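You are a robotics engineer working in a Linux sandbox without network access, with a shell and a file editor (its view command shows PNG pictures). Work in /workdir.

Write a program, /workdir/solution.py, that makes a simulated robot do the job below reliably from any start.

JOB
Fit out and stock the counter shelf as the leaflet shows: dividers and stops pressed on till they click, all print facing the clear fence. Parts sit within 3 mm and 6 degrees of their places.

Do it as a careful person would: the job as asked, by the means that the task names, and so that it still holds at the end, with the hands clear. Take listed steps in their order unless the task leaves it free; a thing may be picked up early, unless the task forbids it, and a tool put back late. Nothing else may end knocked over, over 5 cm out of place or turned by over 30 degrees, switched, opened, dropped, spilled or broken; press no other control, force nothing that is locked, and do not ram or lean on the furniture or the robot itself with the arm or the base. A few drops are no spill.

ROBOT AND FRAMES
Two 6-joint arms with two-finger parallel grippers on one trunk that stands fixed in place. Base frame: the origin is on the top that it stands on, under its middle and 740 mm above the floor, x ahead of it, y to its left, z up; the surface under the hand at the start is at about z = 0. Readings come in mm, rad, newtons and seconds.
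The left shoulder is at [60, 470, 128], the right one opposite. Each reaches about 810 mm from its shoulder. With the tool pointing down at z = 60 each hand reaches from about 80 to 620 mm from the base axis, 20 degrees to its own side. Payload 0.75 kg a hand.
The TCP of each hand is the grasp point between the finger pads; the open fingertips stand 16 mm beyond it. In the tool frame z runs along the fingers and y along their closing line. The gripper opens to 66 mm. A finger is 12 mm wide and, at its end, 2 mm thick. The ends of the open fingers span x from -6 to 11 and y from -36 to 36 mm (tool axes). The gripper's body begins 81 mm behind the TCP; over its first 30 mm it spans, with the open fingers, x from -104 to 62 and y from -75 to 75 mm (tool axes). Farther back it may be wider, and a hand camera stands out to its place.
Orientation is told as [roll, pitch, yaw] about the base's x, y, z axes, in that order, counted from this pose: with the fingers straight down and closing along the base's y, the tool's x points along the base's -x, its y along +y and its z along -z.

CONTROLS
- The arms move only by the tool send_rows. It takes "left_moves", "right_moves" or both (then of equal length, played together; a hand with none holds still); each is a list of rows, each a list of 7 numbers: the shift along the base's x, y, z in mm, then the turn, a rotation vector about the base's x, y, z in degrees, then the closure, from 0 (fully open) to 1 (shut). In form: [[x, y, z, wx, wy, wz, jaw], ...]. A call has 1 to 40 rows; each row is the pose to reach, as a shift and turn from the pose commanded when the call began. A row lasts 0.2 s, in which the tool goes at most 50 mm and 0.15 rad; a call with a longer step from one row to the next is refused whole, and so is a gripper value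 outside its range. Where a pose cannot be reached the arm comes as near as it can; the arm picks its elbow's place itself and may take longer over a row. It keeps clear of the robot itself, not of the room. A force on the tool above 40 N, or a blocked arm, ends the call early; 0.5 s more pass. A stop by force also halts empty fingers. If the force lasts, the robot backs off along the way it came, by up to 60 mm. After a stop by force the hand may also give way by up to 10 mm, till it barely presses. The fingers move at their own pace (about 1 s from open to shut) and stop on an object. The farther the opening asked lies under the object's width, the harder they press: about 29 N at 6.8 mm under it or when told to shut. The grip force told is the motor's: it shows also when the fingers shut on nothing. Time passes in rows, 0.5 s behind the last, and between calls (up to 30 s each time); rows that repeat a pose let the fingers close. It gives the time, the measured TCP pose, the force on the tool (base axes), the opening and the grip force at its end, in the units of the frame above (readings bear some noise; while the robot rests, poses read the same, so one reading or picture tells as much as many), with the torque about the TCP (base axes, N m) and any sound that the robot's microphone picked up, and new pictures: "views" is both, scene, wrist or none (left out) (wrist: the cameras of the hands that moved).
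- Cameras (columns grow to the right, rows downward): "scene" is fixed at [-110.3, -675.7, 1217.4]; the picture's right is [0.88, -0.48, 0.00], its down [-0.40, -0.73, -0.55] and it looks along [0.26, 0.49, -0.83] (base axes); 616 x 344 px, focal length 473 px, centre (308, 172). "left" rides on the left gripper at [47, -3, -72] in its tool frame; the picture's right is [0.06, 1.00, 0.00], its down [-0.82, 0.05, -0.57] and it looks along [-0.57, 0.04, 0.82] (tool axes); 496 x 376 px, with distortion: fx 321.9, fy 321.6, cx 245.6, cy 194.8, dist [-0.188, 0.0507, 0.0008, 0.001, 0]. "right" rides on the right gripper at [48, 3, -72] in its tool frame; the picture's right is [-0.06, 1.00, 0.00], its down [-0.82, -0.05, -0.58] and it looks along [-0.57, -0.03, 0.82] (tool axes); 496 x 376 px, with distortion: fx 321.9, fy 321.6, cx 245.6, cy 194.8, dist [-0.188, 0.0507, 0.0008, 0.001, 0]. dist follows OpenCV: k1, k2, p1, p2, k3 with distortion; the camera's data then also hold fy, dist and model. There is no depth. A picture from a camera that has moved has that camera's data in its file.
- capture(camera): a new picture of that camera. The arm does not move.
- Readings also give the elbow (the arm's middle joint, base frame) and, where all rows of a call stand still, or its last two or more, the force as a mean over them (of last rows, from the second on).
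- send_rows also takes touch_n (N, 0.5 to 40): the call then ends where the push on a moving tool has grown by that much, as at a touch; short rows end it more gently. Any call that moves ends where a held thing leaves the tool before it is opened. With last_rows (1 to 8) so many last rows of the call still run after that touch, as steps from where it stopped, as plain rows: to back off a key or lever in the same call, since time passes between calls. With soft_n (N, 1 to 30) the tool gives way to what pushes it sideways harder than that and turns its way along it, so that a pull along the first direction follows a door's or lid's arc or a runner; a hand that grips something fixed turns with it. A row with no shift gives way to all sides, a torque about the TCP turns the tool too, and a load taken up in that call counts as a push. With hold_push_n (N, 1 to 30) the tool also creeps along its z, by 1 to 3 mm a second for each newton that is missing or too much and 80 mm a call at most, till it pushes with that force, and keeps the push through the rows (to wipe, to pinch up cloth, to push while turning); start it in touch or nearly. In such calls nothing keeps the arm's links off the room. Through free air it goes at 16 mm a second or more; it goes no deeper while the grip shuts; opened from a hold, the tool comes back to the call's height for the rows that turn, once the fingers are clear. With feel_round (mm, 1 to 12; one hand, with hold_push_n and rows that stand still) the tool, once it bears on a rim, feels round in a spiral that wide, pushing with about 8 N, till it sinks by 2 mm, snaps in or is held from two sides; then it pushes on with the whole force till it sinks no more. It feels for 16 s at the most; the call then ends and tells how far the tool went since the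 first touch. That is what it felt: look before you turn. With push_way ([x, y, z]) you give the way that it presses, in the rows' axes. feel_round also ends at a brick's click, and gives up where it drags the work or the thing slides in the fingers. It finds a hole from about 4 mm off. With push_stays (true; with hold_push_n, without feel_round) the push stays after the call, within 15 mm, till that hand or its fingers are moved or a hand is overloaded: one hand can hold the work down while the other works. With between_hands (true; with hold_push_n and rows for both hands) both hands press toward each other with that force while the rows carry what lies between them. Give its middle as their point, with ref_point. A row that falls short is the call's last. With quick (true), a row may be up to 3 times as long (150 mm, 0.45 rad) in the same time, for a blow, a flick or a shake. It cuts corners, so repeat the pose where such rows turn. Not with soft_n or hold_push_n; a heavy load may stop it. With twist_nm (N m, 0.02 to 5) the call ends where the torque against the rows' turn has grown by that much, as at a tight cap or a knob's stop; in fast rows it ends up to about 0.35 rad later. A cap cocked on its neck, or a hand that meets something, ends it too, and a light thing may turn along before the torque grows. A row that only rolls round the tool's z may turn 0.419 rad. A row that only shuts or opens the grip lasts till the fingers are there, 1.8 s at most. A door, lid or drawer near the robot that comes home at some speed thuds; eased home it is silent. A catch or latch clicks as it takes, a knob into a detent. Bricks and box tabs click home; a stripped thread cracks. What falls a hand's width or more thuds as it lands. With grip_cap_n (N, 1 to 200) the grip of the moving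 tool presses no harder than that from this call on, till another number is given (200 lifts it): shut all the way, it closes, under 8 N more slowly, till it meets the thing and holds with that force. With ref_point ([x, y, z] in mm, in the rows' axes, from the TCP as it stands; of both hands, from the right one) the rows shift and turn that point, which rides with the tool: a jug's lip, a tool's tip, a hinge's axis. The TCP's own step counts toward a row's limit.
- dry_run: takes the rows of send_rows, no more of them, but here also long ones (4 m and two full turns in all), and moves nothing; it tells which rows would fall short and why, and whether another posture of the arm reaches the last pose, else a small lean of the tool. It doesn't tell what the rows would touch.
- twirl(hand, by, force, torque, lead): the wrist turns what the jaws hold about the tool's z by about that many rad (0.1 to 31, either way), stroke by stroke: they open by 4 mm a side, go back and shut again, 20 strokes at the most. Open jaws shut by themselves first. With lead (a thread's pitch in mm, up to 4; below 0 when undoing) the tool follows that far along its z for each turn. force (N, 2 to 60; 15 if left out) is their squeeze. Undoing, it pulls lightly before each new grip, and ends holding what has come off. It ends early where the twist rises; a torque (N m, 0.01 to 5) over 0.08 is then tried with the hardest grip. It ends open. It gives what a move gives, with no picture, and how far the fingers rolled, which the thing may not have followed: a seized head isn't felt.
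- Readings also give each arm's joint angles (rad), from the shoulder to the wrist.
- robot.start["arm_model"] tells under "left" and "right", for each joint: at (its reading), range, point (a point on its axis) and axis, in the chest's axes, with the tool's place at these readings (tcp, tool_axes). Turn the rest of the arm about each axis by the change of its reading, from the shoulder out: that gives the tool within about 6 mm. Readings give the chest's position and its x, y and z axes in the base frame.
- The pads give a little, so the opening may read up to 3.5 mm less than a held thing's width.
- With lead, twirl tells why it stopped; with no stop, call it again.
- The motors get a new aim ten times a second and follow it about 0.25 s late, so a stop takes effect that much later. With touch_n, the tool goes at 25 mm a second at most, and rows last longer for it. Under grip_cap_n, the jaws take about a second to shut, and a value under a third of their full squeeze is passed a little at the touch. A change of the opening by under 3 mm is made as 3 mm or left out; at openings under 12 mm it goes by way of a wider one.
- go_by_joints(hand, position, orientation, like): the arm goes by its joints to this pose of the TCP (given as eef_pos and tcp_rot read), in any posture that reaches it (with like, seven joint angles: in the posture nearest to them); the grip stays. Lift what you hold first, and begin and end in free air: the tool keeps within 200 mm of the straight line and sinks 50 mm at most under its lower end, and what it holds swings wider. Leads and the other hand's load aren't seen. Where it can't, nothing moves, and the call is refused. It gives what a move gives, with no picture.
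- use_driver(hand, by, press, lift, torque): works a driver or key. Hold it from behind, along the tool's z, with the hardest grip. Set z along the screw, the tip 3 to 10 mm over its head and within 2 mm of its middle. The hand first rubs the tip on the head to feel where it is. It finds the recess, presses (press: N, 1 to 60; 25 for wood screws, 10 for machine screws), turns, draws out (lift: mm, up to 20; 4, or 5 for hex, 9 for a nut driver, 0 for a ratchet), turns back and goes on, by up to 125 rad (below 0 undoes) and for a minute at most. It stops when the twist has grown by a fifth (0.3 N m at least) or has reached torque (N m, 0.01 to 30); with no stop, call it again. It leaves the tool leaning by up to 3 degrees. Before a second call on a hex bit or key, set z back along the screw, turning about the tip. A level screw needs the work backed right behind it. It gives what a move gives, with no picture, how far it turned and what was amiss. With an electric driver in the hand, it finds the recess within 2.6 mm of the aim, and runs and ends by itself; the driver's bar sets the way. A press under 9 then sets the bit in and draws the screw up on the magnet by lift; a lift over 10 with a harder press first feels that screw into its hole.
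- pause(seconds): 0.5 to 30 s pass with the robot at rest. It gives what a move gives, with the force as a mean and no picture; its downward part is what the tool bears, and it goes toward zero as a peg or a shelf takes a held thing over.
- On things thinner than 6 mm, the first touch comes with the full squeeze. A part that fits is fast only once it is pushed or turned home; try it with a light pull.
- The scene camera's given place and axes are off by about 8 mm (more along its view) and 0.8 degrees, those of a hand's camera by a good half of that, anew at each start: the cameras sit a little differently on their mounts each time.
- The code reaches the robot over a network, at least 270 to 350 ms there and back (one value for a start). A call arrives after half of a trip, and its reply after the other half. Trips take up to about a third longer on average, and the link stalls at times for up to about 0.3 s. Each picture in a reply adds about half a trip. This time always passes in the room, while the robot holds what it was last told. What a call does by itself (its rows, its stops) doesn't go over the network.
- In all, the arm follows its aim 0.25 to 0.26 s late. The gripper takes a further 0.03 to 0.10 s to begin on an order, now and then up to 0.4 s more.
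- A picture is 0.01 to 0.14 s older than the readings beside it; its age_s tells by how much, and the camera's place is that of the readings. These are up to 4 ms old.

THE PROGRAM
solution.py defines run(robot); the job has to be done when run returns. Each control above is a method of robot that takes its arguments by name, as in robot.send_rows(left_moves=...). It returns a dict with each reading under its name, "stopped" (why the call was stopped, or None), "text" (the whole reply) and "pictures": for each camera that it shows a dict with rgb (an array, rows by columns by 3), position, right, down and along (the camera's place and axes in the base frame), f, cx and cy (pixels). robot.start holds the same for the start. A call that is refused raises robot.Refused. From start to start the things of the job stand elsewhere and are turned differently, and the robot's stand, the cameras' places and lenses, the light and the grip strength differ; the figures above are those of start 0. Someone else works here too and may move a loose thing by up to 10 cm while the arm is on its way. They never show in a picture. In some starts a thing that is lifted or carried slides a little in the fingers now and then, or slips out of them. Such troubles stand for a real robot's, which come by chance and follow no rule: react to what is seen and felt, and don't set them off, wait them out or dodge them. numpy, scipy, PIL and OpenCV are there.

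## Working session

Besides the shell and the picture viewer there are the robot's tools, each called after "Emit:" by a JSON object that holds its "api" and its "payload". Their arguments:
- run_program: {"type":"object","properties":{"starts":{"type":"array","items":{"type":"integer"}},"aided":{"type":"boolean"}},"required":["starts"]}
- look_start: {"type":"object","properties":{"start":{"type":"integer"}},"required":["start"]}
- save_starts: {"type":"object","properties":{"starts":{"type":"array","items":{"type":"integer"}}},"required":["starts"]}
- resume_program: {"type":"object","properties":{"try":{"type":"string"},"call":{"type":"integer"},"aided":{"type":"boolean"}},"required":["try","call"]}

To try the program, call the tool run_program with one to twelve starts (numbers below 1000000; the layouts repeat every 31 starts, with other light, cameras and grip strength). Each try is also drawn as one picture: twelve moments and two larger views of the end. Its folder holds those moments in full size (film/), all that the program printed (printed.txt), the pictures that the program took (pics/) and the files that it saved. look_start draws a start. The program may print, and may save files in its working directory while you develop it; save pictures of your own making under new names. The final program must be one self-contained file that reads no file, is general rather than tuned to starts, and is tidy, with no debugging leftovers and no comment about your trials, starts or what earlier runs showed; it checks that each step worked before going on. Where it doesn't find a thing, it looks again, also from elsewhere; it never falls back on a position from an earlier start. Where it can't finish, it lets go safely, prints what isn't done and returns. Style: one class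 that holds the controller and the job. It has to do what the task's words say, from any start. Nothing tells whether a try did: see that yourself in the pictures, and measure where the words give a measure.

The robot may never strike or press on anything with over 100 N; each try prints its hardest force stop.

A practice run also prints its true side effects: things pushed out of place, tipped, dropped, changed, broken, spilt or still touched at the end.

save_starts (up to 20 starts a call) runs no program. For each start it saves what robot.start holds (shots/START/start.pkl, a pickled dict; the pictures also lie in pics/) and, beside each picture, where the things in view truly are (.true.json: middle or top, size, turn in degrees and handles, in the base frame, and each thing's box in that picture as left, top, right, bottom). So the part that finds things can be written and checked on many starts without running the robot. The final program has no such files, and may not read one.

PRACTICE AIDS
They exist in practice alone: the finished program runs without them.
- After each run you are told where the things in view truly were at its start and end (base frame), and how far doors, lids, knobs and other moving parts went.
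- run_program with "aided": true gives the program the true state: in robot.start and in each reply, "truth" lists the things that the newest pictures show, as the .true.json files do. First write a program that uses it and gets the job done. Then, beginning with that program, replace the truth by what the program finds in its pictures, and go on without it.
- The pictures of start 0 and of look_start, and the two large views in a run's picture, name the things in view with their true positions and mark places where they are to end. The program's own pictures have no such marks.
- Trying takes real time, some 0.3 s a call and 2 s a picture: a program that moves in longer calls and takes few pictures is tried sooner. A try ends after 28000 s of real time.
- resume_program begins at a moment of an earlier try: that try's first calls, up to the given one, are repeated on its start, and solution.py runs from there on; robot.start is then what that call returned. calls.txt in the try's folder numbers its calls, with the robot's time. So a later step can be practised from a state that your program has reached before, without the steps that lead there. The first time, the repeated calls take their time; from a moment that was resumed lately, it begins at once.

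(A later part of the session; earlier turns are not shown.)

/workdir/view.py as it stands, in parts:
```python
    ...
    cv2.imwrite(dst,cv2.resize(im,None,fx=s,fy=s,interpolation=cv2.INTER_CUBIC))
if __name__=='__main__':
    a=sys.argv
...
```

```bash
cd /workdir; cat > base.py <<'E'
import numpy as np, cv2, pickle, time
from scipy.spatial.transform import Rotation as Rot
np.set_printoptions(precision=1,suppress=True,linewidth=200)
R0=np.diag([-1.,1.,-1.])
def rpy(r,p,y): return Rot.from_euler('xyz',[r,p,y],degrees=True).as_matrix()@R0
class Ctl:
    def __init__(s,robot):
        s.r=robot; s.last=robot.start; s.cmd={}; s.jaw={'left':0.,'right':0.}; s.log=[]
        for h in ('left','right'): s.cmd[h]=s.pose(h)
    def pose(s,h):
        return np.array(s.last[h+'_eef_pos'],float), Rot.from_euler('xyz',s.last[h+'_tcp_rot']).as_matrix()@R0
    def move(s,h,p,R=None,jaw=None,step=40,rstep=0.13,hold=0,**kw):
        p0,Ra=s.cmd[h]; p=np.array(p,float)
        if R is None: R=Ra
        if jaw is not None: s.jaw[h]=jaw
        rv=Rot.from_matrix(R@Ra.T).as_rotvec(); d=p-p0
        n=int(max(1,np.ceil(np.linalg.norm(d)/step),np.ceil(np.linalg.norm(rv)/rstep)))
        rows=[[*(d*k/n),*np.degrees(rv*k/n),s.jaw[h]] for k in range(1,n+1)]
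        rows+= [rows[-1]]*hold
        rows=[[float(x) for x in r] for r in rows]
        s.last=s.r.send_rows(**{h+'_moves':rows},**kw); s.cmd[h]=(p,R)
        return s.last
    def snap(s,h,tag=''):
        r=s.r.capture(camera=h); s.log.append((tag,h,r)); return r
    def save(s): pickle.dump(s.log,open('log.pkl','wb'))
E
cat base.py > solution.py; cat >> solution.py <<'E'
def run(robot):
    c=Ctl(robot)
    import os; print(os.getcwd(), os.listdir('.'))
    print([a for a in dir(robot)])
    r=c.move('right',[300,-250,280],rpy(0,0,0)); print(r['text']); print(r.keys())
    for y,z,x in [(60,250,380),(160,250,470),(60,250,470),(-40,250,470),(160,140,430),(60,140,430),(-40,140,430)]:
        r=c.move('left',[x,y,z],rpy(0,-28,0),hold=2); print(r['text'])
        r=c.snap('left'); 
    print(r['text'],r.keys())
    c.move('left',[300,200,250],rpy(0,0,0))
    for p,R in [([250,-40,200],rpy(0,25,0)),([250,-40,100],rpy(0,0,0)),([200,-40,90],rpy(0,-10,0)),([290,110,60],rpy(0,0,0)),([350,280,60],rpy(0,0,0)),([200,250,130],rpy(0,0,0))]:
        c.move('left',[p[0],p[1],max(p[2],130)],R)
        r=c.move('left',p,R,hold=2); print(p,r['text'])
        c.snap('left')
        c.move('left',[p[0],p[1],max(p[2],130)],R)
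    c.snap('scene')
    c.save()
E
```

```text
(no output)
```

Emit:
{"api": "run_program", "payload": {"starts": [0], "aided": true}}

```text
start 0: the program ran to its end; ended at 49 s after 41 calls; force stops 0; side effects: none; picture: runs/004_start0/film.png
truly, at the start (base frame, mm): counter shelf middle [260.0, -50.0, 19.0], turned -90.0 degrees; front fence middle [407.0, -239.0, 25.0], turned -90.0 degrees; header board middle [455.0, -239.0, 76.0], turned -90.0 degrees; dish bar pack middle [192.0, -293.0, 34.0], turned -169.0 degrees; freshener pack middle [212.0, -371.0, 45.0], turned 14.0 degrees; rose soap pack middle [554.0, -263.0, 38.0], turned 72.0 degrees; lane divider middle [239.0, 160.0, 28.0], turned -88.0 degrees; lane divider middle [186.0, 199.0, 28.0], turned -84.0 degrees; lane divider middle [222.0, 258.0, 28.0], turned -93.0 degrees; lane divider middle [192.0, 328.0, 28.0], turned -96.0 degrees; back stop middle [117.0, 92.0, 6.0], turned -137.0 degrees; back stop middle [328.0, 119.0, 7.0], turned 0.0 degrees; back stop middle [387.0, 283.0, 6.0], turned -18.0 degrees; panel holder middle [431.0, -239.0, 13.0], turned -90.0 degrees; counter shelf leaflet middle [597.0, 58.0, 133.0], turned -90.0 degrees; figure three tile middle [345.0, 443.0, 35.0], turned -90.0 degrees
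truly, at the end (base frame, mm): counter shelf middle [260.0, -50.0, 19.0], turned -90.0 degrees; front fence middle [407.0, -239.0, 25.0], turned -90.0 degrees; header board middle [455.0, -239.0, 76.0], turned -90.0 degrees; dish bar pack middle [192.0, -293.0, 34.0], turned -169.0 degrees; freshener pack middle [212.0, -371.0, 45.0], turned 14.0 degrees; rose soap pack middle [554.0, -263.0, 38.0], turned 72.0 degrees; lane divider middle [238.0, 161.0, 28.0], turned -88.0 degrees; lane divider middle [186.0, 199.0, 28.0], turned -84.0 degrees; lane divider middle [222.0, 258.0, 28.0], turned -93.0 degrees; lane divider middle [192.0, 328.0, 28.0], turned -96.0 degrees; back stop middle [117.0, 92.0, 6.0], turned -137.0 degrees; back stop middle [328.0, 119.0, 7.0], turned 0.0 degrees; back stop middle [387.0, 283.0, 6.0], turned -18.0 degrees; figure three tile middle [345.0, 443.0, 35.0], turned -90.0 degrees; thumb nut middle [190.0, 505.0, 8.0], turned -90.0 degrees; figure five tile middle [275.0, 515.0, 35.0], turned -90.0 degrees
 37.4
left_eef_pos: [291.1, 190.5, 73.1]
left_tcp_rot: [-0.035, -0.023, 0.002]
left_contact_force: [0.4, -1.0, 14.2]
left_mean force: [-0.29, -0.31, 11.63]
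left_moment: [-0.41, 0.13, -0.05]
left_opening: 66.0
left_grip_force: 0.0
left_joint angles: [0.878, 0.113, 0.0, 1.969, 0.005, 1.019, 0.874]
left_elbow: [119.0, 398.1, 419.0]
right_eef_pos: [299.6, -249.8, 283.5]
right_tcp_rot: [0.003, 0.003, -0.001]
right_contact_force: [0.3, 1.1, 1.0]
right_mean force: [0.43, 0.99, 0.08]
right_moment: [0.0, -0.01, -0.04]
right_opening: 66.0
right_grip_force: 0.1
right_joint angles: [0.74, -0.099, 0.0, 1.499, 0.005, 1.742, 0.742]
right_elbow: [81.9, -450.0, 432.0]
left joints allow a turn about the tool's z of: [3.84, -2.094]
chest position: [-0.1, -0.0, 128.0]
chest axes: [[1.0, 0.0, 0.0001], [0.0, 1.0, 0.0001], [-0.0001, -0.0001, 1.0]]
[350, 280, 60] t: 42.4
left_eef_pos: [347.9, 366.2, 62.2]
left_tcp_rot: [-0.014, -0.005, 0.0]
left_contact_force: [0.6, -0.9, 0.7]
left_mean force: [0.35, 0.27, 0.74]
left_moment: [0.03, 0.01, -0.01]
left_opening: 66.0
left_grip_force: 0.0
left_joint angles: [0.339, -0.016, 0.0, 2.176, 0.014, 0.972, 0.33]
left_elbow: [112.0, 452.0, 428.9]
right_eef_pos: [299.6, -249.9, 283.7]
right_tcp_rot: [0.003, 0.003, 0.0]
right_contact_force: [1.2, 0.3, -1.2]
right_mean force: [0.29, 0.99, 0.36]
right_moment: [0.04, -0.02, -0.02]
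right_opening: 66.0
right_grip_force: 0.1
right_joint angles: [0.74, -0.099, 0.0, 1.499, 0.005, 1.742, 0.74]
right_elbow: [81.9, -450.0, 432.0]
left joints allow a turn about the tool's z of: [3.316, -2.618]
chest position: [-0.1, -0.0, 128.0]
chest axes: [[1.0, 0.0, 0.0], [0.0, 1.0, 0.0], [0.0, 0.0, 1.0]]
[200, 250, 130] t: 47.0
left_eef_pos: [198.8, 336.6, 135.4]
left_tcp_rot: [-0.011, -0.002, 0.0]
left_contact_force: [2.1, -0.4, 0.9]
left_mean force: [2.19, -0.83, 0.72]
left_moment: [-0.01, 0.0, -0.06]
left_opening: 66.0
left_grip_force: 0.0
left_joint angles: [0.759, -0.52, 0.0, 2.37, 0.007, 1.283, 0.756]
left_elbow: [-10.9, 537.0, 418.0]
right_eef_pos: [299.5, -250.0, 283.8]
right_tcp_rot: [0.003, 0.003, 0.0]
right_contact_force: [1.2, 0.7, 0.0]
right_mean force: [0.75, 0.44, -0.04]
right_moment: [0.03, 0.0, -0.02]
right_opening: 66.0
right_grip_force: 0.0
right_joint angles: [0.74, -0.099, 0.0, 1.501, 0.005, 1.742, 0.74]
right_elbow: [81.9, -450.0, 432.0]
left joints allow a turn about the tool's z of: [3.84, -2.269]
chest position: [-0.1, -0.0, 128.0]
chest axes: [[1.0, 0.0, 0.0], [0.0, 1.0, 0.0], [0.0, 0.0, 1.0]]
```

```bash
cd /workdir; ls -R runs/004_start0; cat runs/004_start0/calls.txt | cut -c1-200; head -30 runs/004_start0/printed.txt; grep -E "left_eef|left_tcp|^\[|stop|short|reach" runs/004_start0/printed.txt | cut -c1-250
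```

```text
runs/004_start0:
calls.txt
film
film.png
log.pkl
pics
printed.txt
solution.py

runs/004_start0/film:
00_0s.png
01_6s.png
02_13s.png
03_13s.png
04_21s.png
05_27s.png
06_33s.png
07_38s.png
08_44s.png
09_44s.png
10_49s.png
11_49s.png

runs/004_start0/pics:
000_left.json
000_left.png
000_right.json
000_right.png
000_scene.json
000_scene.png
003_left.json
003_left.png
006_left.json
006_left.png
008_left.json
008_left.png
010_left.json
010_left.png
013_left.json
013_left.png
015_left.json
015_left.png
017_left.json
017_left.png
022_left.json
022_left.png
027_left.json
027_left.png
032_left.json
032_left.png
036_left.json
036_left.png
041_left.json
041_left.png
046_left.json
046_left.png
048_scene.json
048_scene.png
1 1.9 s send_rows
2 4.1 s send_rows
3 4.4 s capture
4 6.5 s send_rows
5 6.8 s capture
6 8.7 s send_rows
7 9.0 s capture
8 10.2 s send_rows
9 10.4 s capture
10 13.4 s send_rows
11 13.7 s capture
12 15.6 s send_rows
13 15.9 s capture
14 17.8 s send_rows
15 18.1 s capture
16 20.7 s send_rows
17 22.9 s send_rows
18 24.3 s send_rows
19 24.6 s capture
20 25.7 s send_rows
21 27.3 s send_rows
22 28.7 s send_rows
23 28.9 s capture
24 30.1 s send_rows
25 31.2 s send_rows
26 32.6 s send_rows
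27 32.9 s capture
28 34.1 s send_rows
29 35.9 s send_rows
30 37.4 s send_rows
31 37.7 s capture
32 39.0 s send_rows
33 40.8 s send_rows
34 42.4 s send_rows
35 42.7 s capture
36 44.0 s send_rows
37 45.6 s send_rows
38 47.0 s send_rows
39 47.4 s capture
40 48.5 s send_rows
41 48.8 s capture
/workdir/runs/004_start0 ['.link', 'solution.py', 'printed.txt', 'pics']
['Refused', '__class__', '__delattr__', '__dict__', '__dir__', '__doc__', '__eq__', '__firstlineno__', '__format__', '__ge__', '__getattr__', '__getattribute__', '__getstate__', '__gt__', '__hash__', '__init__', '__init_subclass__', '__le__', '__lt__', '__module__', '__ne__', '__new__', '__reduce__', '__reduce_ex__', '__repr__', '__setattr__', '__sizeof__', '__static_attributes__', '__str__', '__subclasshook__', '__weakref__', '_answer', '_n', 'start']
t: 1.9
left_eef_pos: [282.5, 213.8, 308.8]
left_tcp_rot: [0.014, 0.014, -0.003]
left_contact_force: [0.4, -0.3, 0.9]
left_moment: [0.0, 0.01, 0.0]
left_opening: 66.0
left_grip_force: 0.0
left_joint angles: [0.855, -0.017, 0.0, 1.321, 0.002, 1.859, 0.852]
left_elbow: [95.2, 429.1, 429.0]
right_eef_pos: [301.4, -247.5, 283.5]
right_tcp_rot: [0.003, 0.0, -0.004]
right_contact_force: [2.7, 2.2, 2.0]
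right_moment: [-0.02, -0.07, -0.02]
right_opening: 66.0
right_grip_force: 0.2
right_joint angles: [0.744, -0.089, 0.0, 1.491, 0.003, 1.74, 0.745]
right_elbow: [84.0, -448.1, 432.1]
right joints allow a turn about the tool's z of: [2.269, -3.665]
chest position: [-0.1, -0.0, 128.0]
chest axes: [[1.0, 0.0, 0.0], [0.0, 1.0, 0.0], [0.0, 0.0, 1.0]]
dict_keys(['stopped', 'text', 't', 'left_eef_pos', 'left_tcp_rot', 'left_contact_force', 'left_moment', 'left_opening', 'left_grip_force', 'left_joint angles', 'left_elbow', 'right_eef_pos', 'right_tcp_rot', 'right_contact_force', 'right_moment', 'right_opening', 'right_grip_force', 'right_joint angles', 'right_elbow', "right joints allow a turn about the tool's z of", 'chest position', 'chest axes', 'truth', 'pictures'])
t: 4.1
left_eef_pos: [378.0, 64.8, 244.2]
left_tcp_rot: [0.009, -0.484, -0.011]
left_contact_force: [-0.5, 0.6, 0.1]
left_mean force: [-1.35, 2.82, -1.52]
left_moment: [0.04, 0.07, -0.04]
left_opening: 66.0
['Refused', '__class__', '__delattr__', '__dict__', '__dir__', '__doc__', '__eq__', '__firstlineno__', '__format__', '__ge__', '__getattr__', '__getattribute__', '__getstate__', '__gt__', '__hash__', '__init__', '__init_subclass__', '__le__', '__lt__
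left_eef_pos: [282.5, 213.8, 308.8]
left_tcp_rot: [0.014, 0.014, -0.003]
dict_keys(['stopped', 'text', 't', 'left_eef_pos', 'left_tcp_rot', 'left_contact_force', 'left_moment', 'left_opening', 'left_grip_force', 'left_joint angles', 'left_elbow', 'right_eef_pos', 'right_tcp_rot', 'right_contact_force', 'right_moment', 'ri
left_eef_pos: [378.0, 64.8, 244.2]
left_tcp_rot: [0.009, -0.484, -0.011]
left_eef_pos: [470.9, 159.6, 239.4]
left_tcp_rot: [0.011, -0.473, -0.005]
left_eef_pos: [469.2, 60.0, 244.8]
left_tcp_rot: [0.003, -0.48, -0.003]
left_eef_pos: [470.2, 47.6, 241.7]
left_tcp_rot: [0.009, -0.476, -0.005]
left hand out of reach, approached as far as the arm can: row 1 (row 1: the arm is stretched; short by 20.0 mm and 0.0 rad)
left_eef_pos: [427.4, 243.2, 133.8]
left_tcp_rot: [0.0, -0.475, -0.002]
left_eef_pos: [425.5, 147.7, 132.8]
left_tcp_rot: [0.007, -0.48, -0.011]
left_eef_pos: [427.6, 47.6, 132.0]
left_tcp_rot: [0.012, -0.485, -0.016]
taken dict_keys(['stopped', 'text', 'taken', 'truth', 'pictures'])
[250, -40, 200] t: 24.3
left_eef_pos: [246.9, 47.1, 198.8]
left_tcp_rot: [0.005, 0.431, 0.005]
[250, -40, 100] t: 28.7
left_eef_pos: [248.0, 49.1, 100.7]
left_tcp_rot: [-0.003, -0.003, -0.004]
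[200, -40, 90] t: 32.6
left_eef_pos: [197.6, 47.2, 92.8]
left_tcp_rot: [-0.005, -0.181, -0.009]
[290, 110, 60] t: 37.4
left_eef_pos: [291.1, 190.5, 73.1]
left_tcp_rot: [-0.035, -0.023, 0.002]
[350, 280, 60] t: 42.4
left_eef_pos: [347.9, 366.2, 62.2]
left_tcp_rot: [-0.014, -0.005, 0.0]
[200, 250, 130] t: 47.0
left_eef_pos: [198.8, 336.6, 135.4]
left_tcp_rot: [-0.011, -0.002, 0.0]
```

View /workdir/runs/004_start0/film.png

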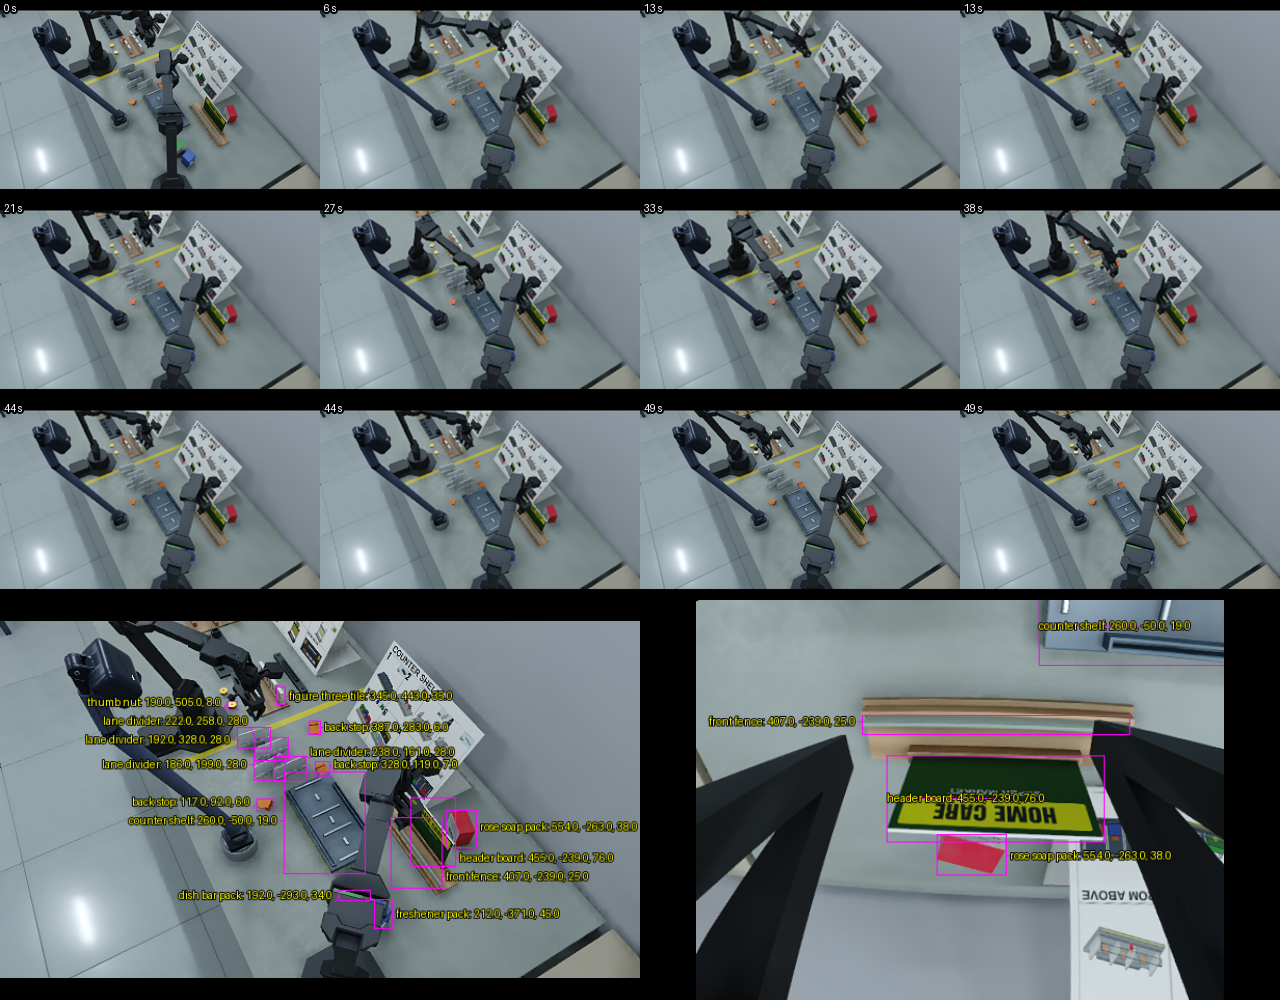

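```bash
cd /workdir; cat > mont.py <<'E'
import sys,cv2,numpy as np,glob
def mont(files,dst,cols=3,s=1,rot=False,crop=None):
    ims=[]
    for f in files:
        im=cv2.imread(f) if isinstance(f,str) else f
        if crop: im=im[crop[1]:crop[3],crop[0]:crop[2]]
        if rot: im=np.ascontiguousarray(im[::-1,::-1])
        im=cv2.resize(im,None,fx=s,fy=s,interpolation=cv2.INTER_CUBIC if s>=1 else cv2.INTER_AREA)
        if isinstance(f,str): cv2.putText(im,'/'.join(f.split('/')[-3::2])[:-4],(2,12),0,.45,(0,255,255),1)
        ims.append(im)
    H=max(i.shape[0] for i in ims);W=max(i.shape[1] for i in ims)
    rows=(len(ims)+cols-1)//cols
    o=np.zeros((rows*H,cols*W,3),np.uint8)
    for k,im in enumerate(ims): o[k//cols*H:k//cols*H+im.shape[0],k%cols*W:k%cols*W+im.shape[1]]=im
    cv2.imwrite(dst,o)
if __name__=='__main__':
    a=sys.argv
    mont(a[5:],a[1],int(a[2]),float(a[3]),a[4]=='r')
E
P=runs/004_start0/pics; python3 mont.py v/a.png 2 1.8 r $P/003_left.png $P/006_left.png $P/008_left.png $P/015_left.png $P/017_left.png $P/013_left.png;  python3 mont.py v/b.png 2 1.8 r $P/022_left.png $P/027_left.png $P/032_left.png $P/036_left.png $P/041_left.png $P/046_left.png
```

```text
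(no output)
```

View /workdir/v/a.png

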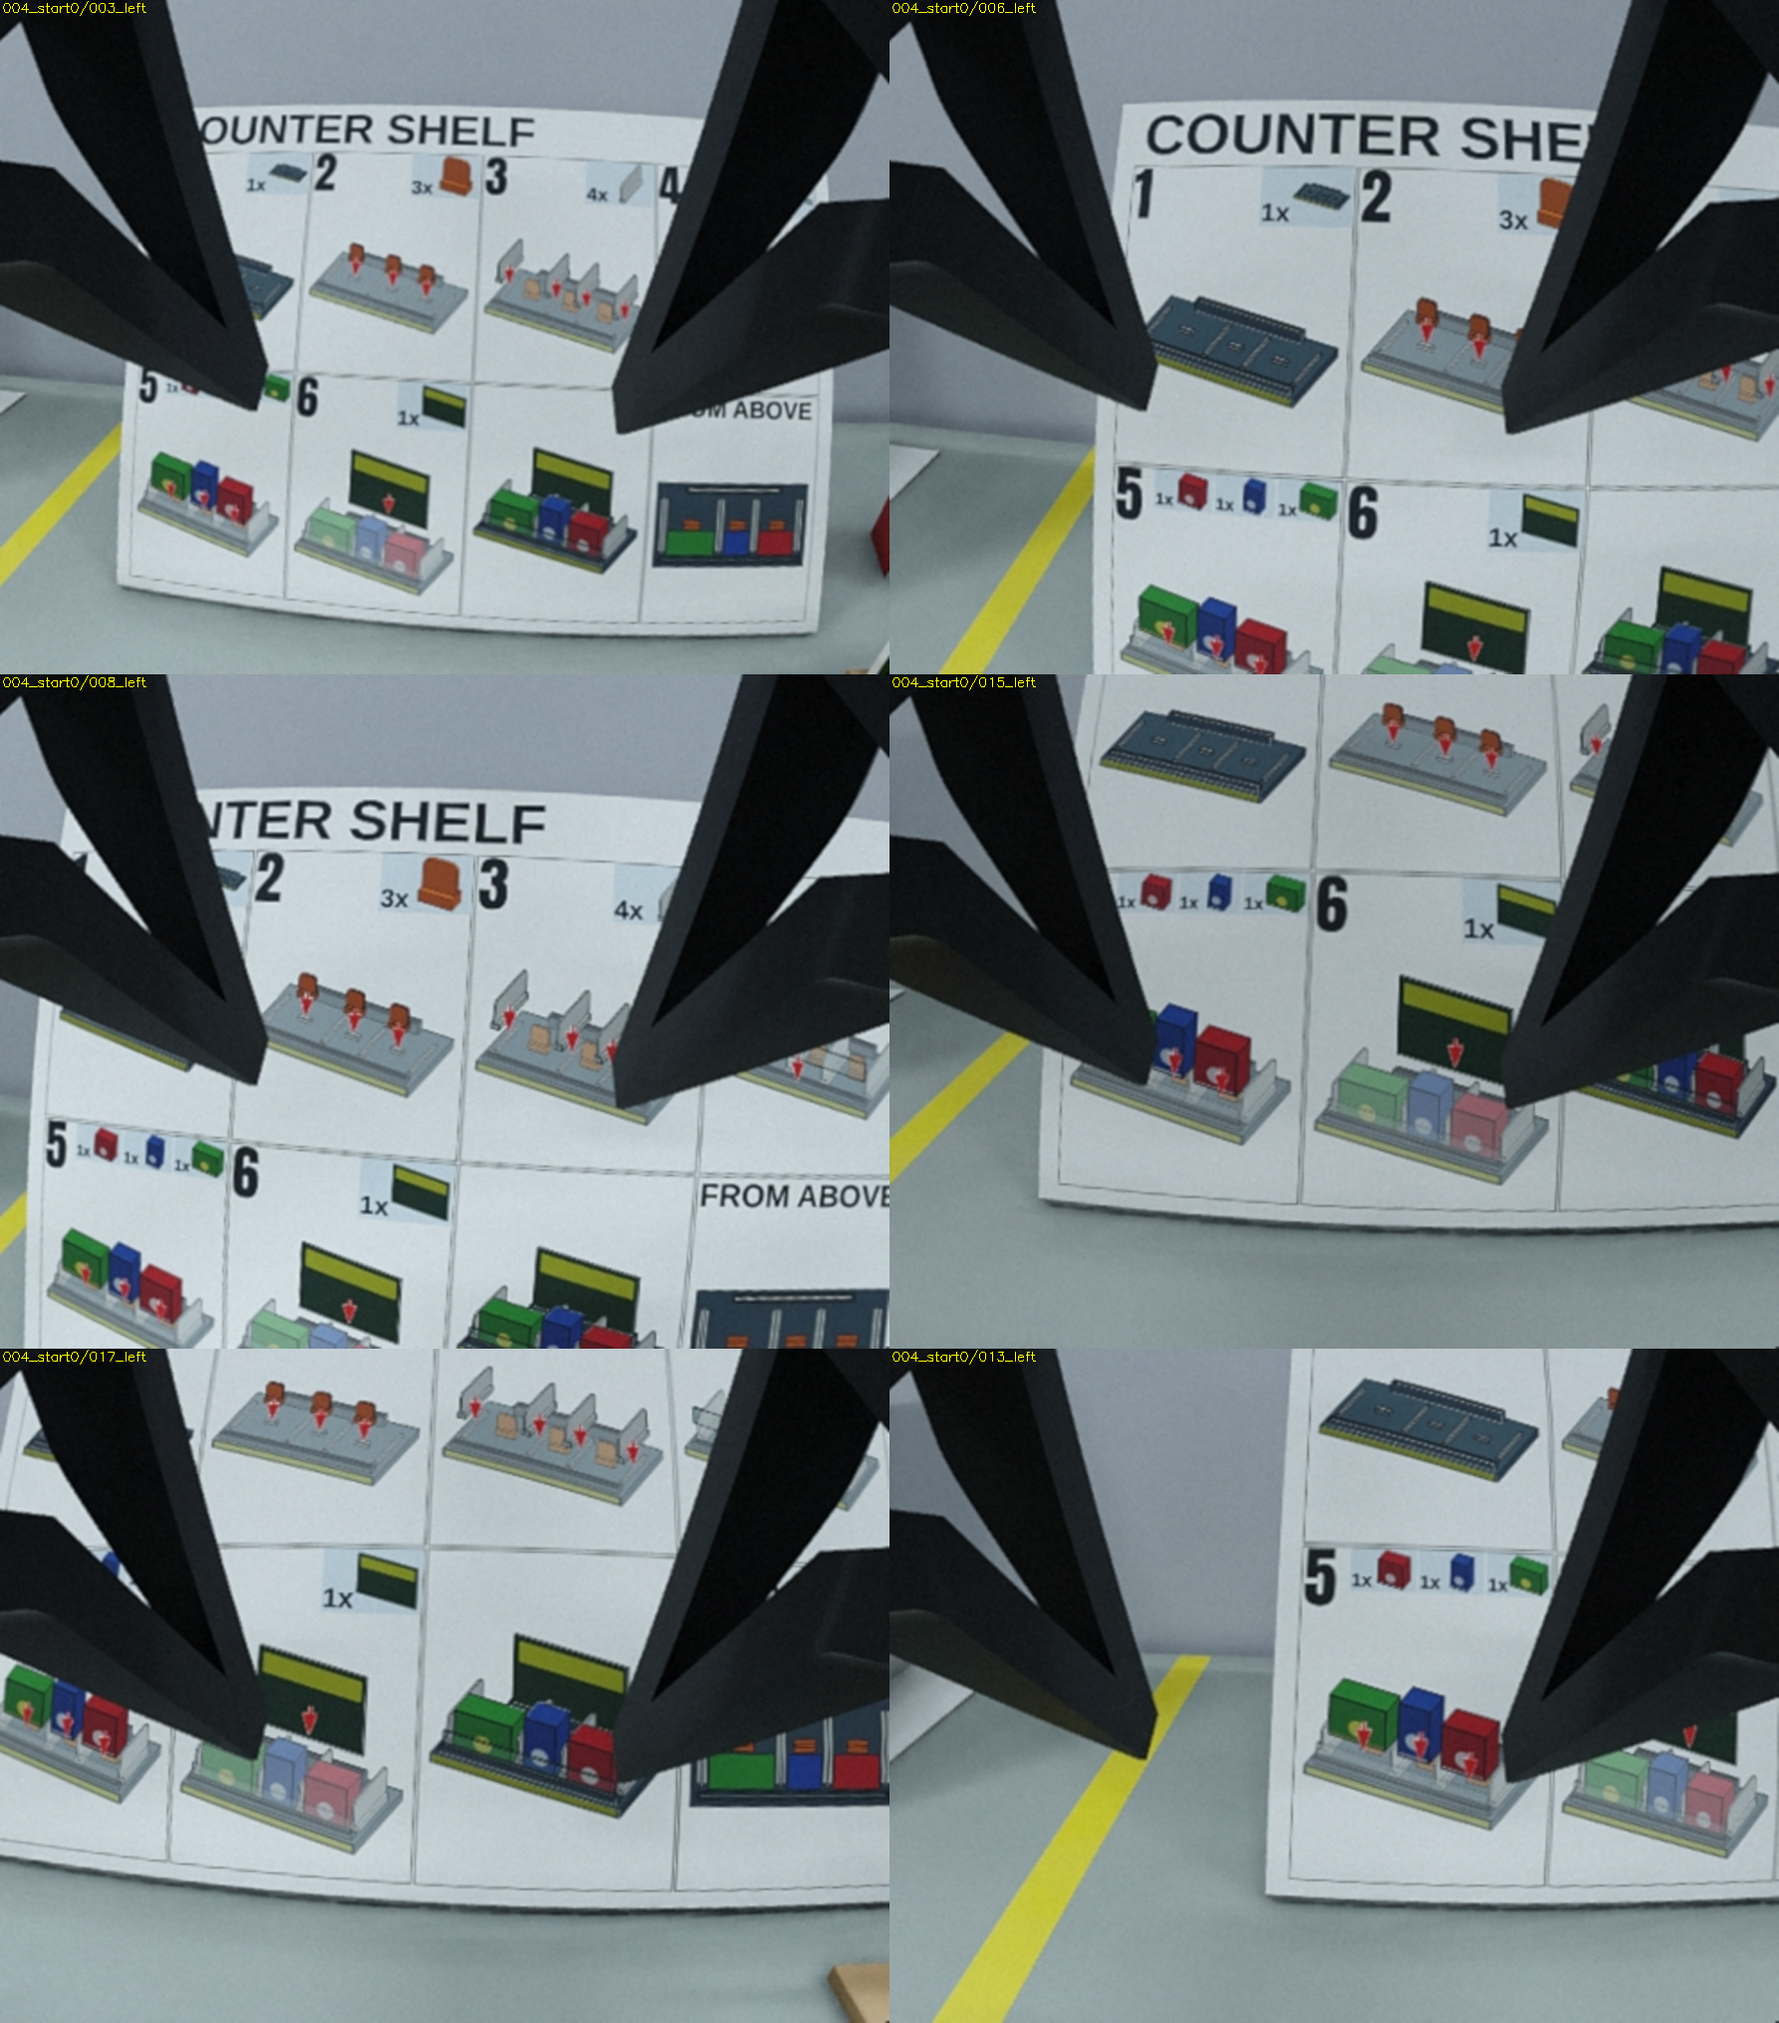

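View /workdir/v/b.png

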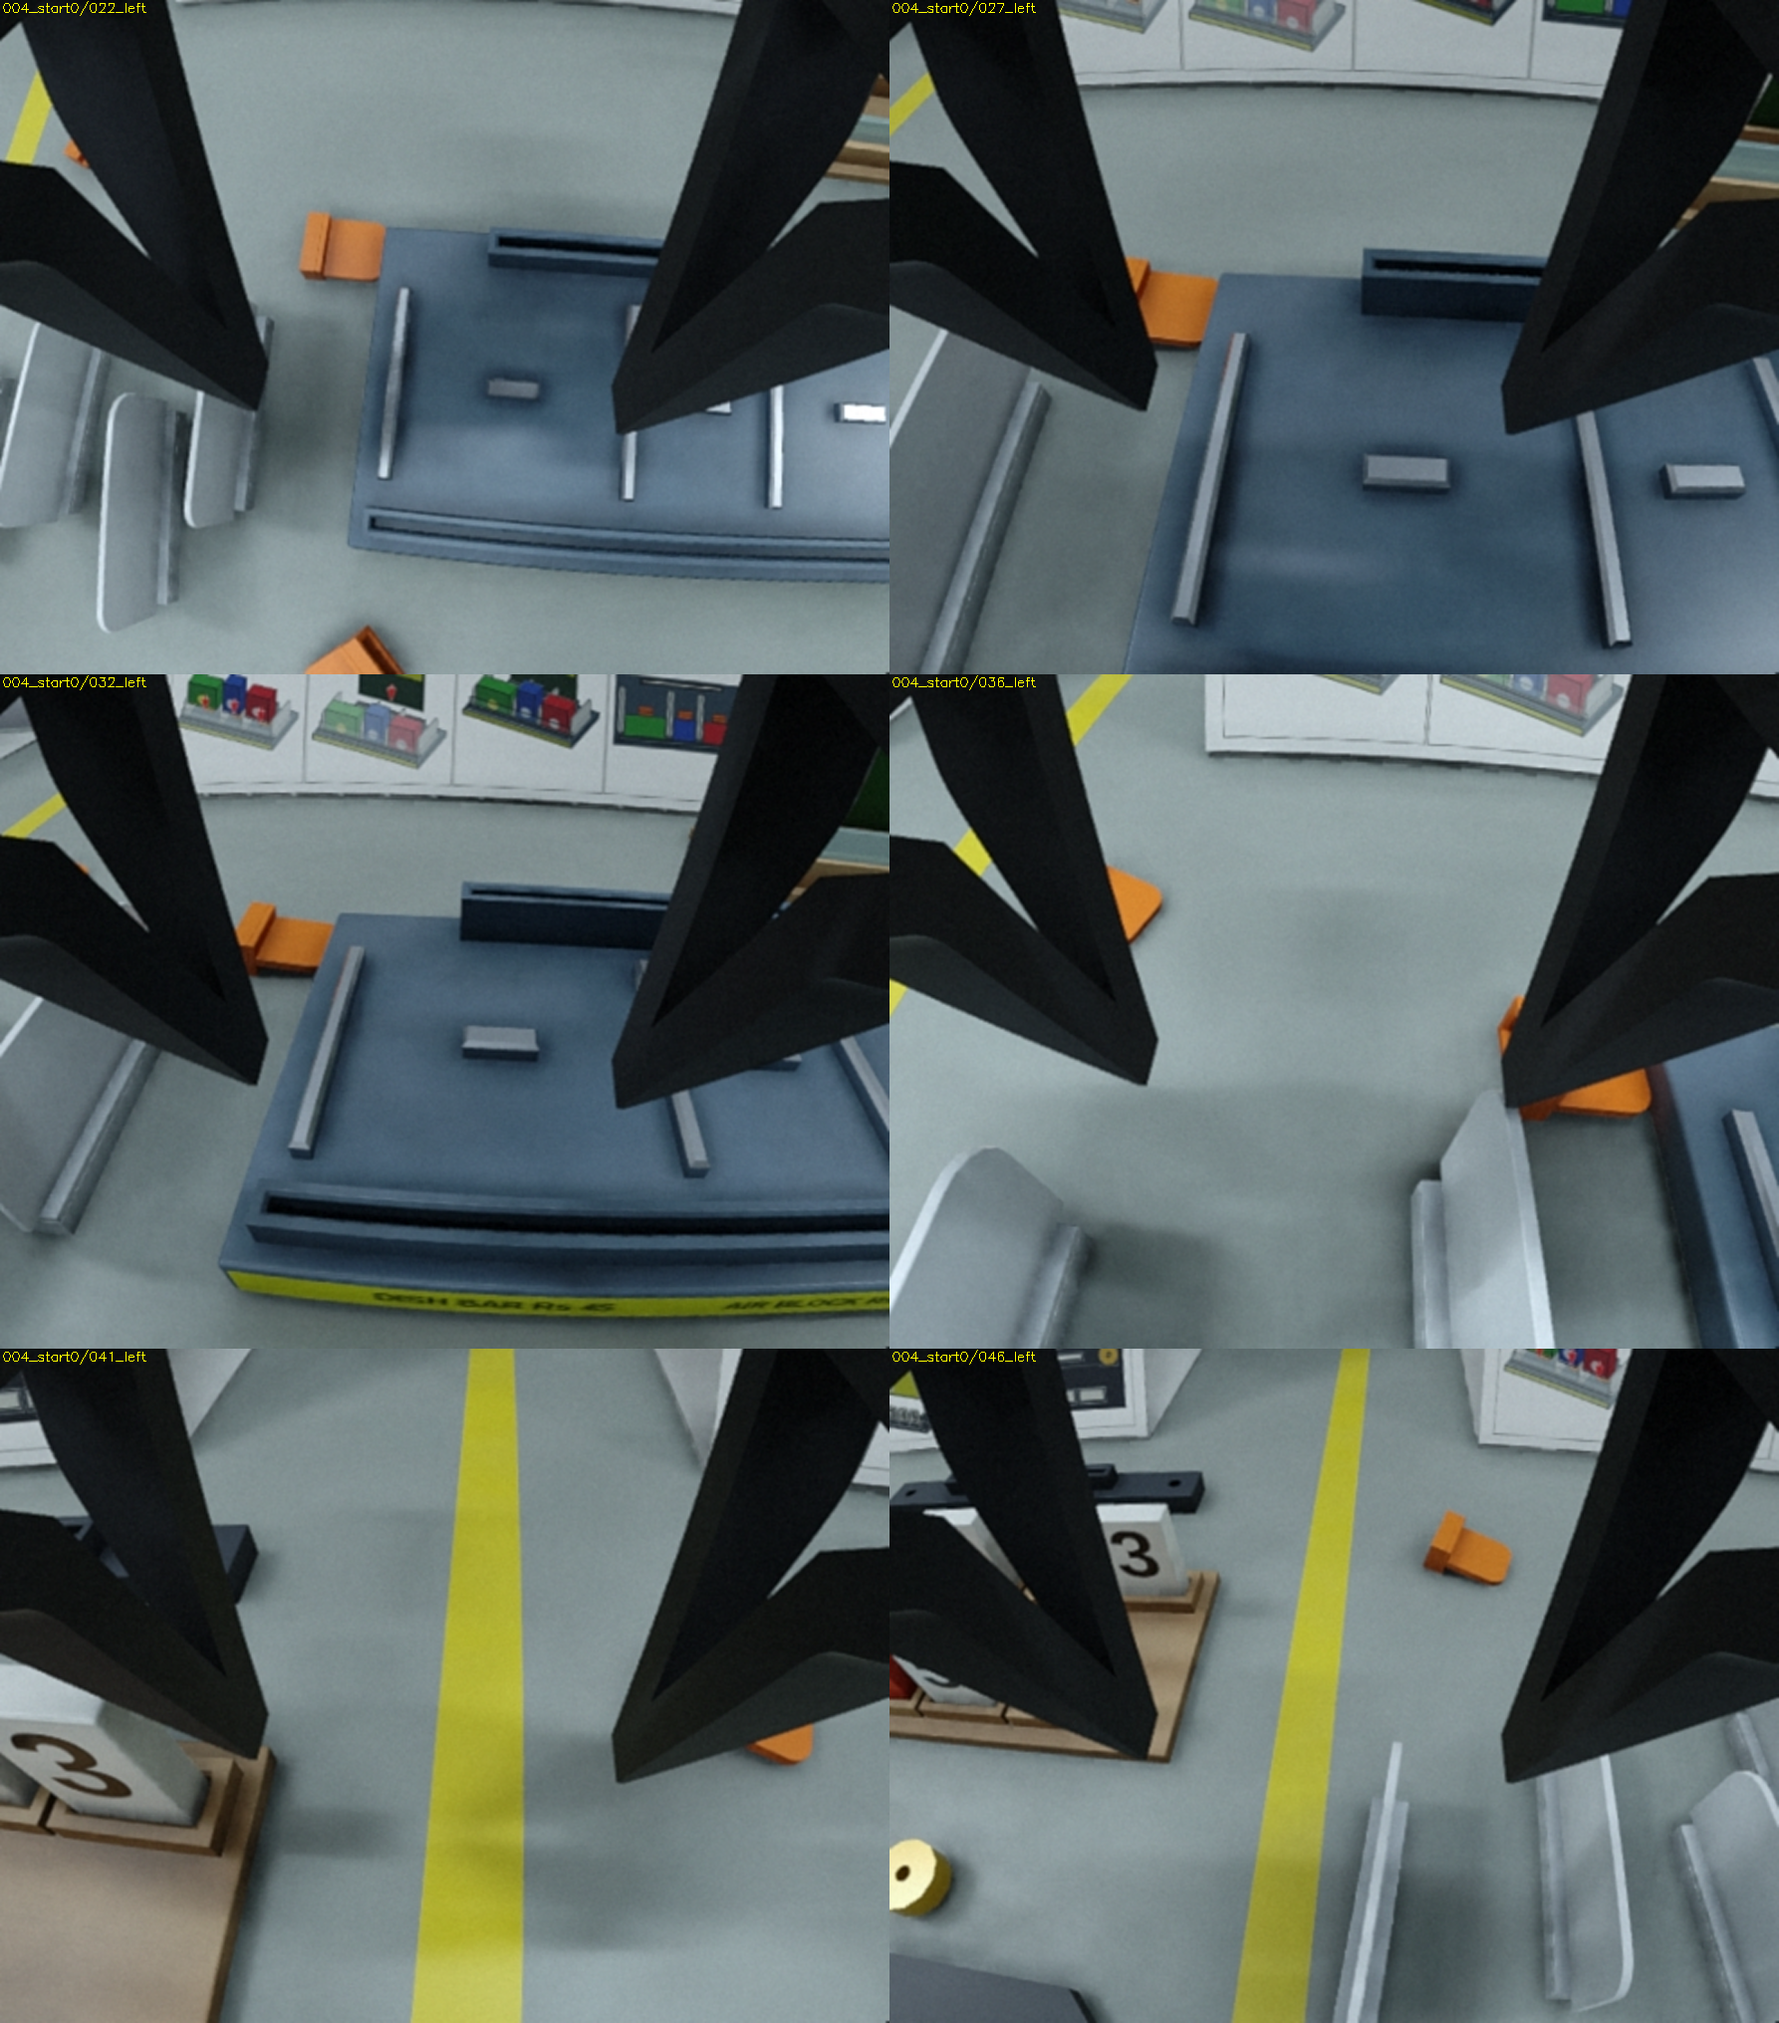

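```bash
cd /workdir; cat > base.py <<'E'
import numpy as np, cv2, pickle, time
from scipy.spatial.transform import Rotation as Rot
np.set_printoptions(precision=1,suppress=True,linewidth=200)
R0=np.diag([-1.,1.,-1.])
def rv(v): return cv2.Rodrigues(np.asarray(v,float))[0]
def logR(R): return Rot.from_matrix(R).as_rotvec()
def Rx(a): return rv([np.radians(a),0,0])
def Ry(a): return rv([0,np.radians(a),0])
def Rz(a): return rv([0,0,np.radians(a)])
def TT(R=None,p=(0,0,0)):
    T=np.eye(4); T[:3,3]=p
    if R is not None: T[:3,:3]=R
    return T
def rpy(r,p,y): return Rz(y)@Ry(p)@Rx(r)@R0
IDX=[0,1,3,4,5,6]
class Arm:
    def __init__(s,m,chest):
        s.at=np.array(m['at'])[IDX]; s.rng=np.array(m['range'])[IDX]
        s.pt=np.array(m['point'])[IDX]+chest; s.ax=np.array(m['axis'])[IDX]; s.ax/=np.linalg.norm(s.ax,axis=1)[:,None]
        s.T=TT(Rot.from_matrix(np.array(m['tool_axes']).T).as_matrix(),np.array(m['tcp'])+chest)
    def fk(s,q,jac=False):
        M=np.eye(4); A=[];P=[]
        for i in range(6):
            A.append(M[:3,:3]@s.ax[i]);P.append(M[:3,:3]@s.pt[i]+M[:3,3])
            R=rv(s.ax[i]*(q[i]-s.at[i])); M=M@TT(R,s.pt[i]-R@s.pt[i])
        T=M@s.T
        if not jac: return T
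        A=np.array(A);P=np.array(P)
        return T,np.vstack([np.cross(A,T[:3,3]-P).T,A.T])
    def ik(s,T,q):
        q=np.array(q,float)
        for it in range(60):
            C,J=s.fk(q,True); e=np.r_[T[:3,3]-C[:3,3],200*logR(T[:3,:3]@C[:3,:3].T)]
            if np.abs(e).max()<.05: return q
            J[3:]*=200
            d=np.linalg.solve(J.T@J+25*np.eye(6),J.T@e); d*=min(1,.4/np.abs(d).max())
            q=np.clip(q+d,s.rng[:,0]+.03,s.rng[:,1]-.03)
        return None
class Ctl:
    def __init__(s,robot):
        s.r=robot; s.last=robot.start; s.cmd={}; s.jaw={'left':0.,'right':0.}; s.log=[]
        for h in ('left','right'): s.cmd[h]=s.pose(h)
        if 'arm_model' in robot.start:
            s.arm={h:Arm(robot.start['arm_model'][h],np.array([0,0,128.])) for h in s.cmd}
        s.log.append(('start','',robot.start))
    def q(s,h): return np.array(s.last[h+'_joint angles'])[IDX]
    def pose(s,h):
        return np.array(s.last[h+'_eef_pos'],float), Rot.from_euler('xyz',s.last[h+'_tcp_rot']).as_matrix()@R0
    def ok(s,h,p,R):
        p0,Ra=s.cmd[h]; q=s.q(h); w=logR(R@Ra.T)
        for k in np.linspace(.125,1,8):
            q=s.arm[h].ik(TT(rv(w*k)@Ra,p0+(np.array(p)-p0)*k),q)
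            if q is None or q[2]<.3: return False
        return True
    def move(s,h,p,R=None,jaw=None,step=40,rstep=0.13,hold=0,**kw):
        p0,Ra=s.cmd[h]; p=np.array(p,float)
        if R is None: R=Ra
        if jaw is not None: s.jaw[h]=jaw
        w=logR(R@Ra.T); d=p-p0
        n=int(max(1,np.ceil(np.linalg.norm(d)/step),np.ceil(np.linalg.norm(w)/rstep)))
        rows=[[*(d*k/n),*np.degrees(w*k/n),s.jaw[h]] for k in range(1,n+1)]
        rows+= [rows[-1]]*hold
        rows=[[float(x) for x in r] for r in rows]
        s.last=s.r.send_rows(**{h+'_moves':rows},**kw); s.cmd[h]=(p,R)
        if s.last['stopped'] or 'out of reach' in s.last['text']:
            print('!!',s.last['stopped'],s.last['text'].split('\n')[-1]); s.cmd[h]=s.pose(h)
        return s.last
    def snap(s,h,tag=''):
        r=s.r.capture(camera=h); r={**s.last,**r}; s.log.append((tag,h,r)); return r
    def save(s): pickle.dump(s.log,open('log.pkl','wb'))
CAM=TT(np.array([[0,1,0],[-.82,0,-.572],[-.572,0,.82]]).T,[47,0,-72])
def look(target,dist,az,el):
    """camera looks at the target from dist, heading az, el below the horizon; target lies 12 deg under the axis"""
    R=rpy(0,el-67,az)
    d=Rz(az)@np.array([np.cos(np.radians(el)),0,-np.sin(np.radians(el))])
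    return np.array(target)-d*dist-R@CAM[:3,3],R
E
cat base.py > solution.py; cat >> solution.py <<'E'
def run(robot):
    c=Ctl(robot); t0=time.time()
    tr={}
    for t in robot.start['truth'] if isinstance(robot.start['truth'],list) else robot.start['truth']['things']: tr.setdefault(t['name'],[]).append(t)
    S=np.array(tr['counter shelf'][0]['centre'])
    c.move('right',[300,-450,300],rpy(0,0,0))
    c.move('left',[300,400,300],rpy(0,0,0))
    for h,sg in (('left',1),('right',-1)):
        for dy,dist,az,el in [(0,330,0,75),(0,330,-60,70),(60,220,-120,65),(60,200,-60,60),(60,200,0,65),(60,200,50,65),(0,190,0,55),(0,200,-90,55),(70,180,-90,80),(70,180,-30,85)]:
            p,R=look(S+[0,sg*dy,0],dist,az*sg,el)
            if not c.ok(h,p,R): print('skip',h,dy,dist,az,el); continue
            c.move(h,p,R,hold=3); r=c.snap(h,'shelf')
            print(h,p,c.pose(h)[0]-p,np.degrees(logR(c.pose(h)[1]@R.T)),c.arm[h].fk(c.q(h))[:3,3]-c.pose(h)[0],time.time()-t0)
        c.move(h,[300,sg*400,300],rpy(0,0,0))
    h='left'
    st=sorted(tr['back stop'],key=lambda t:np.hypot(t['centre'][0]-350,t['centre'][1]-300))[0]
    for dist,az,el in [(150,0,65),(150,-60,50),(150,-120,50),(150,-60,50),(150,30,45),(150,90,50)]:
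        p,R=look(st['centre'],dist,az,el); p[2]=max(p[2],80)
        if not c.ok(h,p,R): print('skip',h,dist,az,el); continue
        c.move(h,p,R,hold=3); c.snap(h,'stop')
    c.move(h,[300,300,200],rpy(0,0,0))
    st=sorted(tr['lane divider'],key=lambda t:-t['centre'][1])[0]
    for dist,az,el in [(170,0,60),(170,-45,50),(170,-90,50),(170,-135,50),(170,-90,80)]:
        p,R=look(st['centre'],dist,az,el); p[2]=max(p[2],90)
        if not c.ok(h,p,R): print('skip',h,dist,az,el); continue
        c.move(h,p,R,hold=3); c.snap(h,'div')
    c.save()
E
```

```text
(no output)
```

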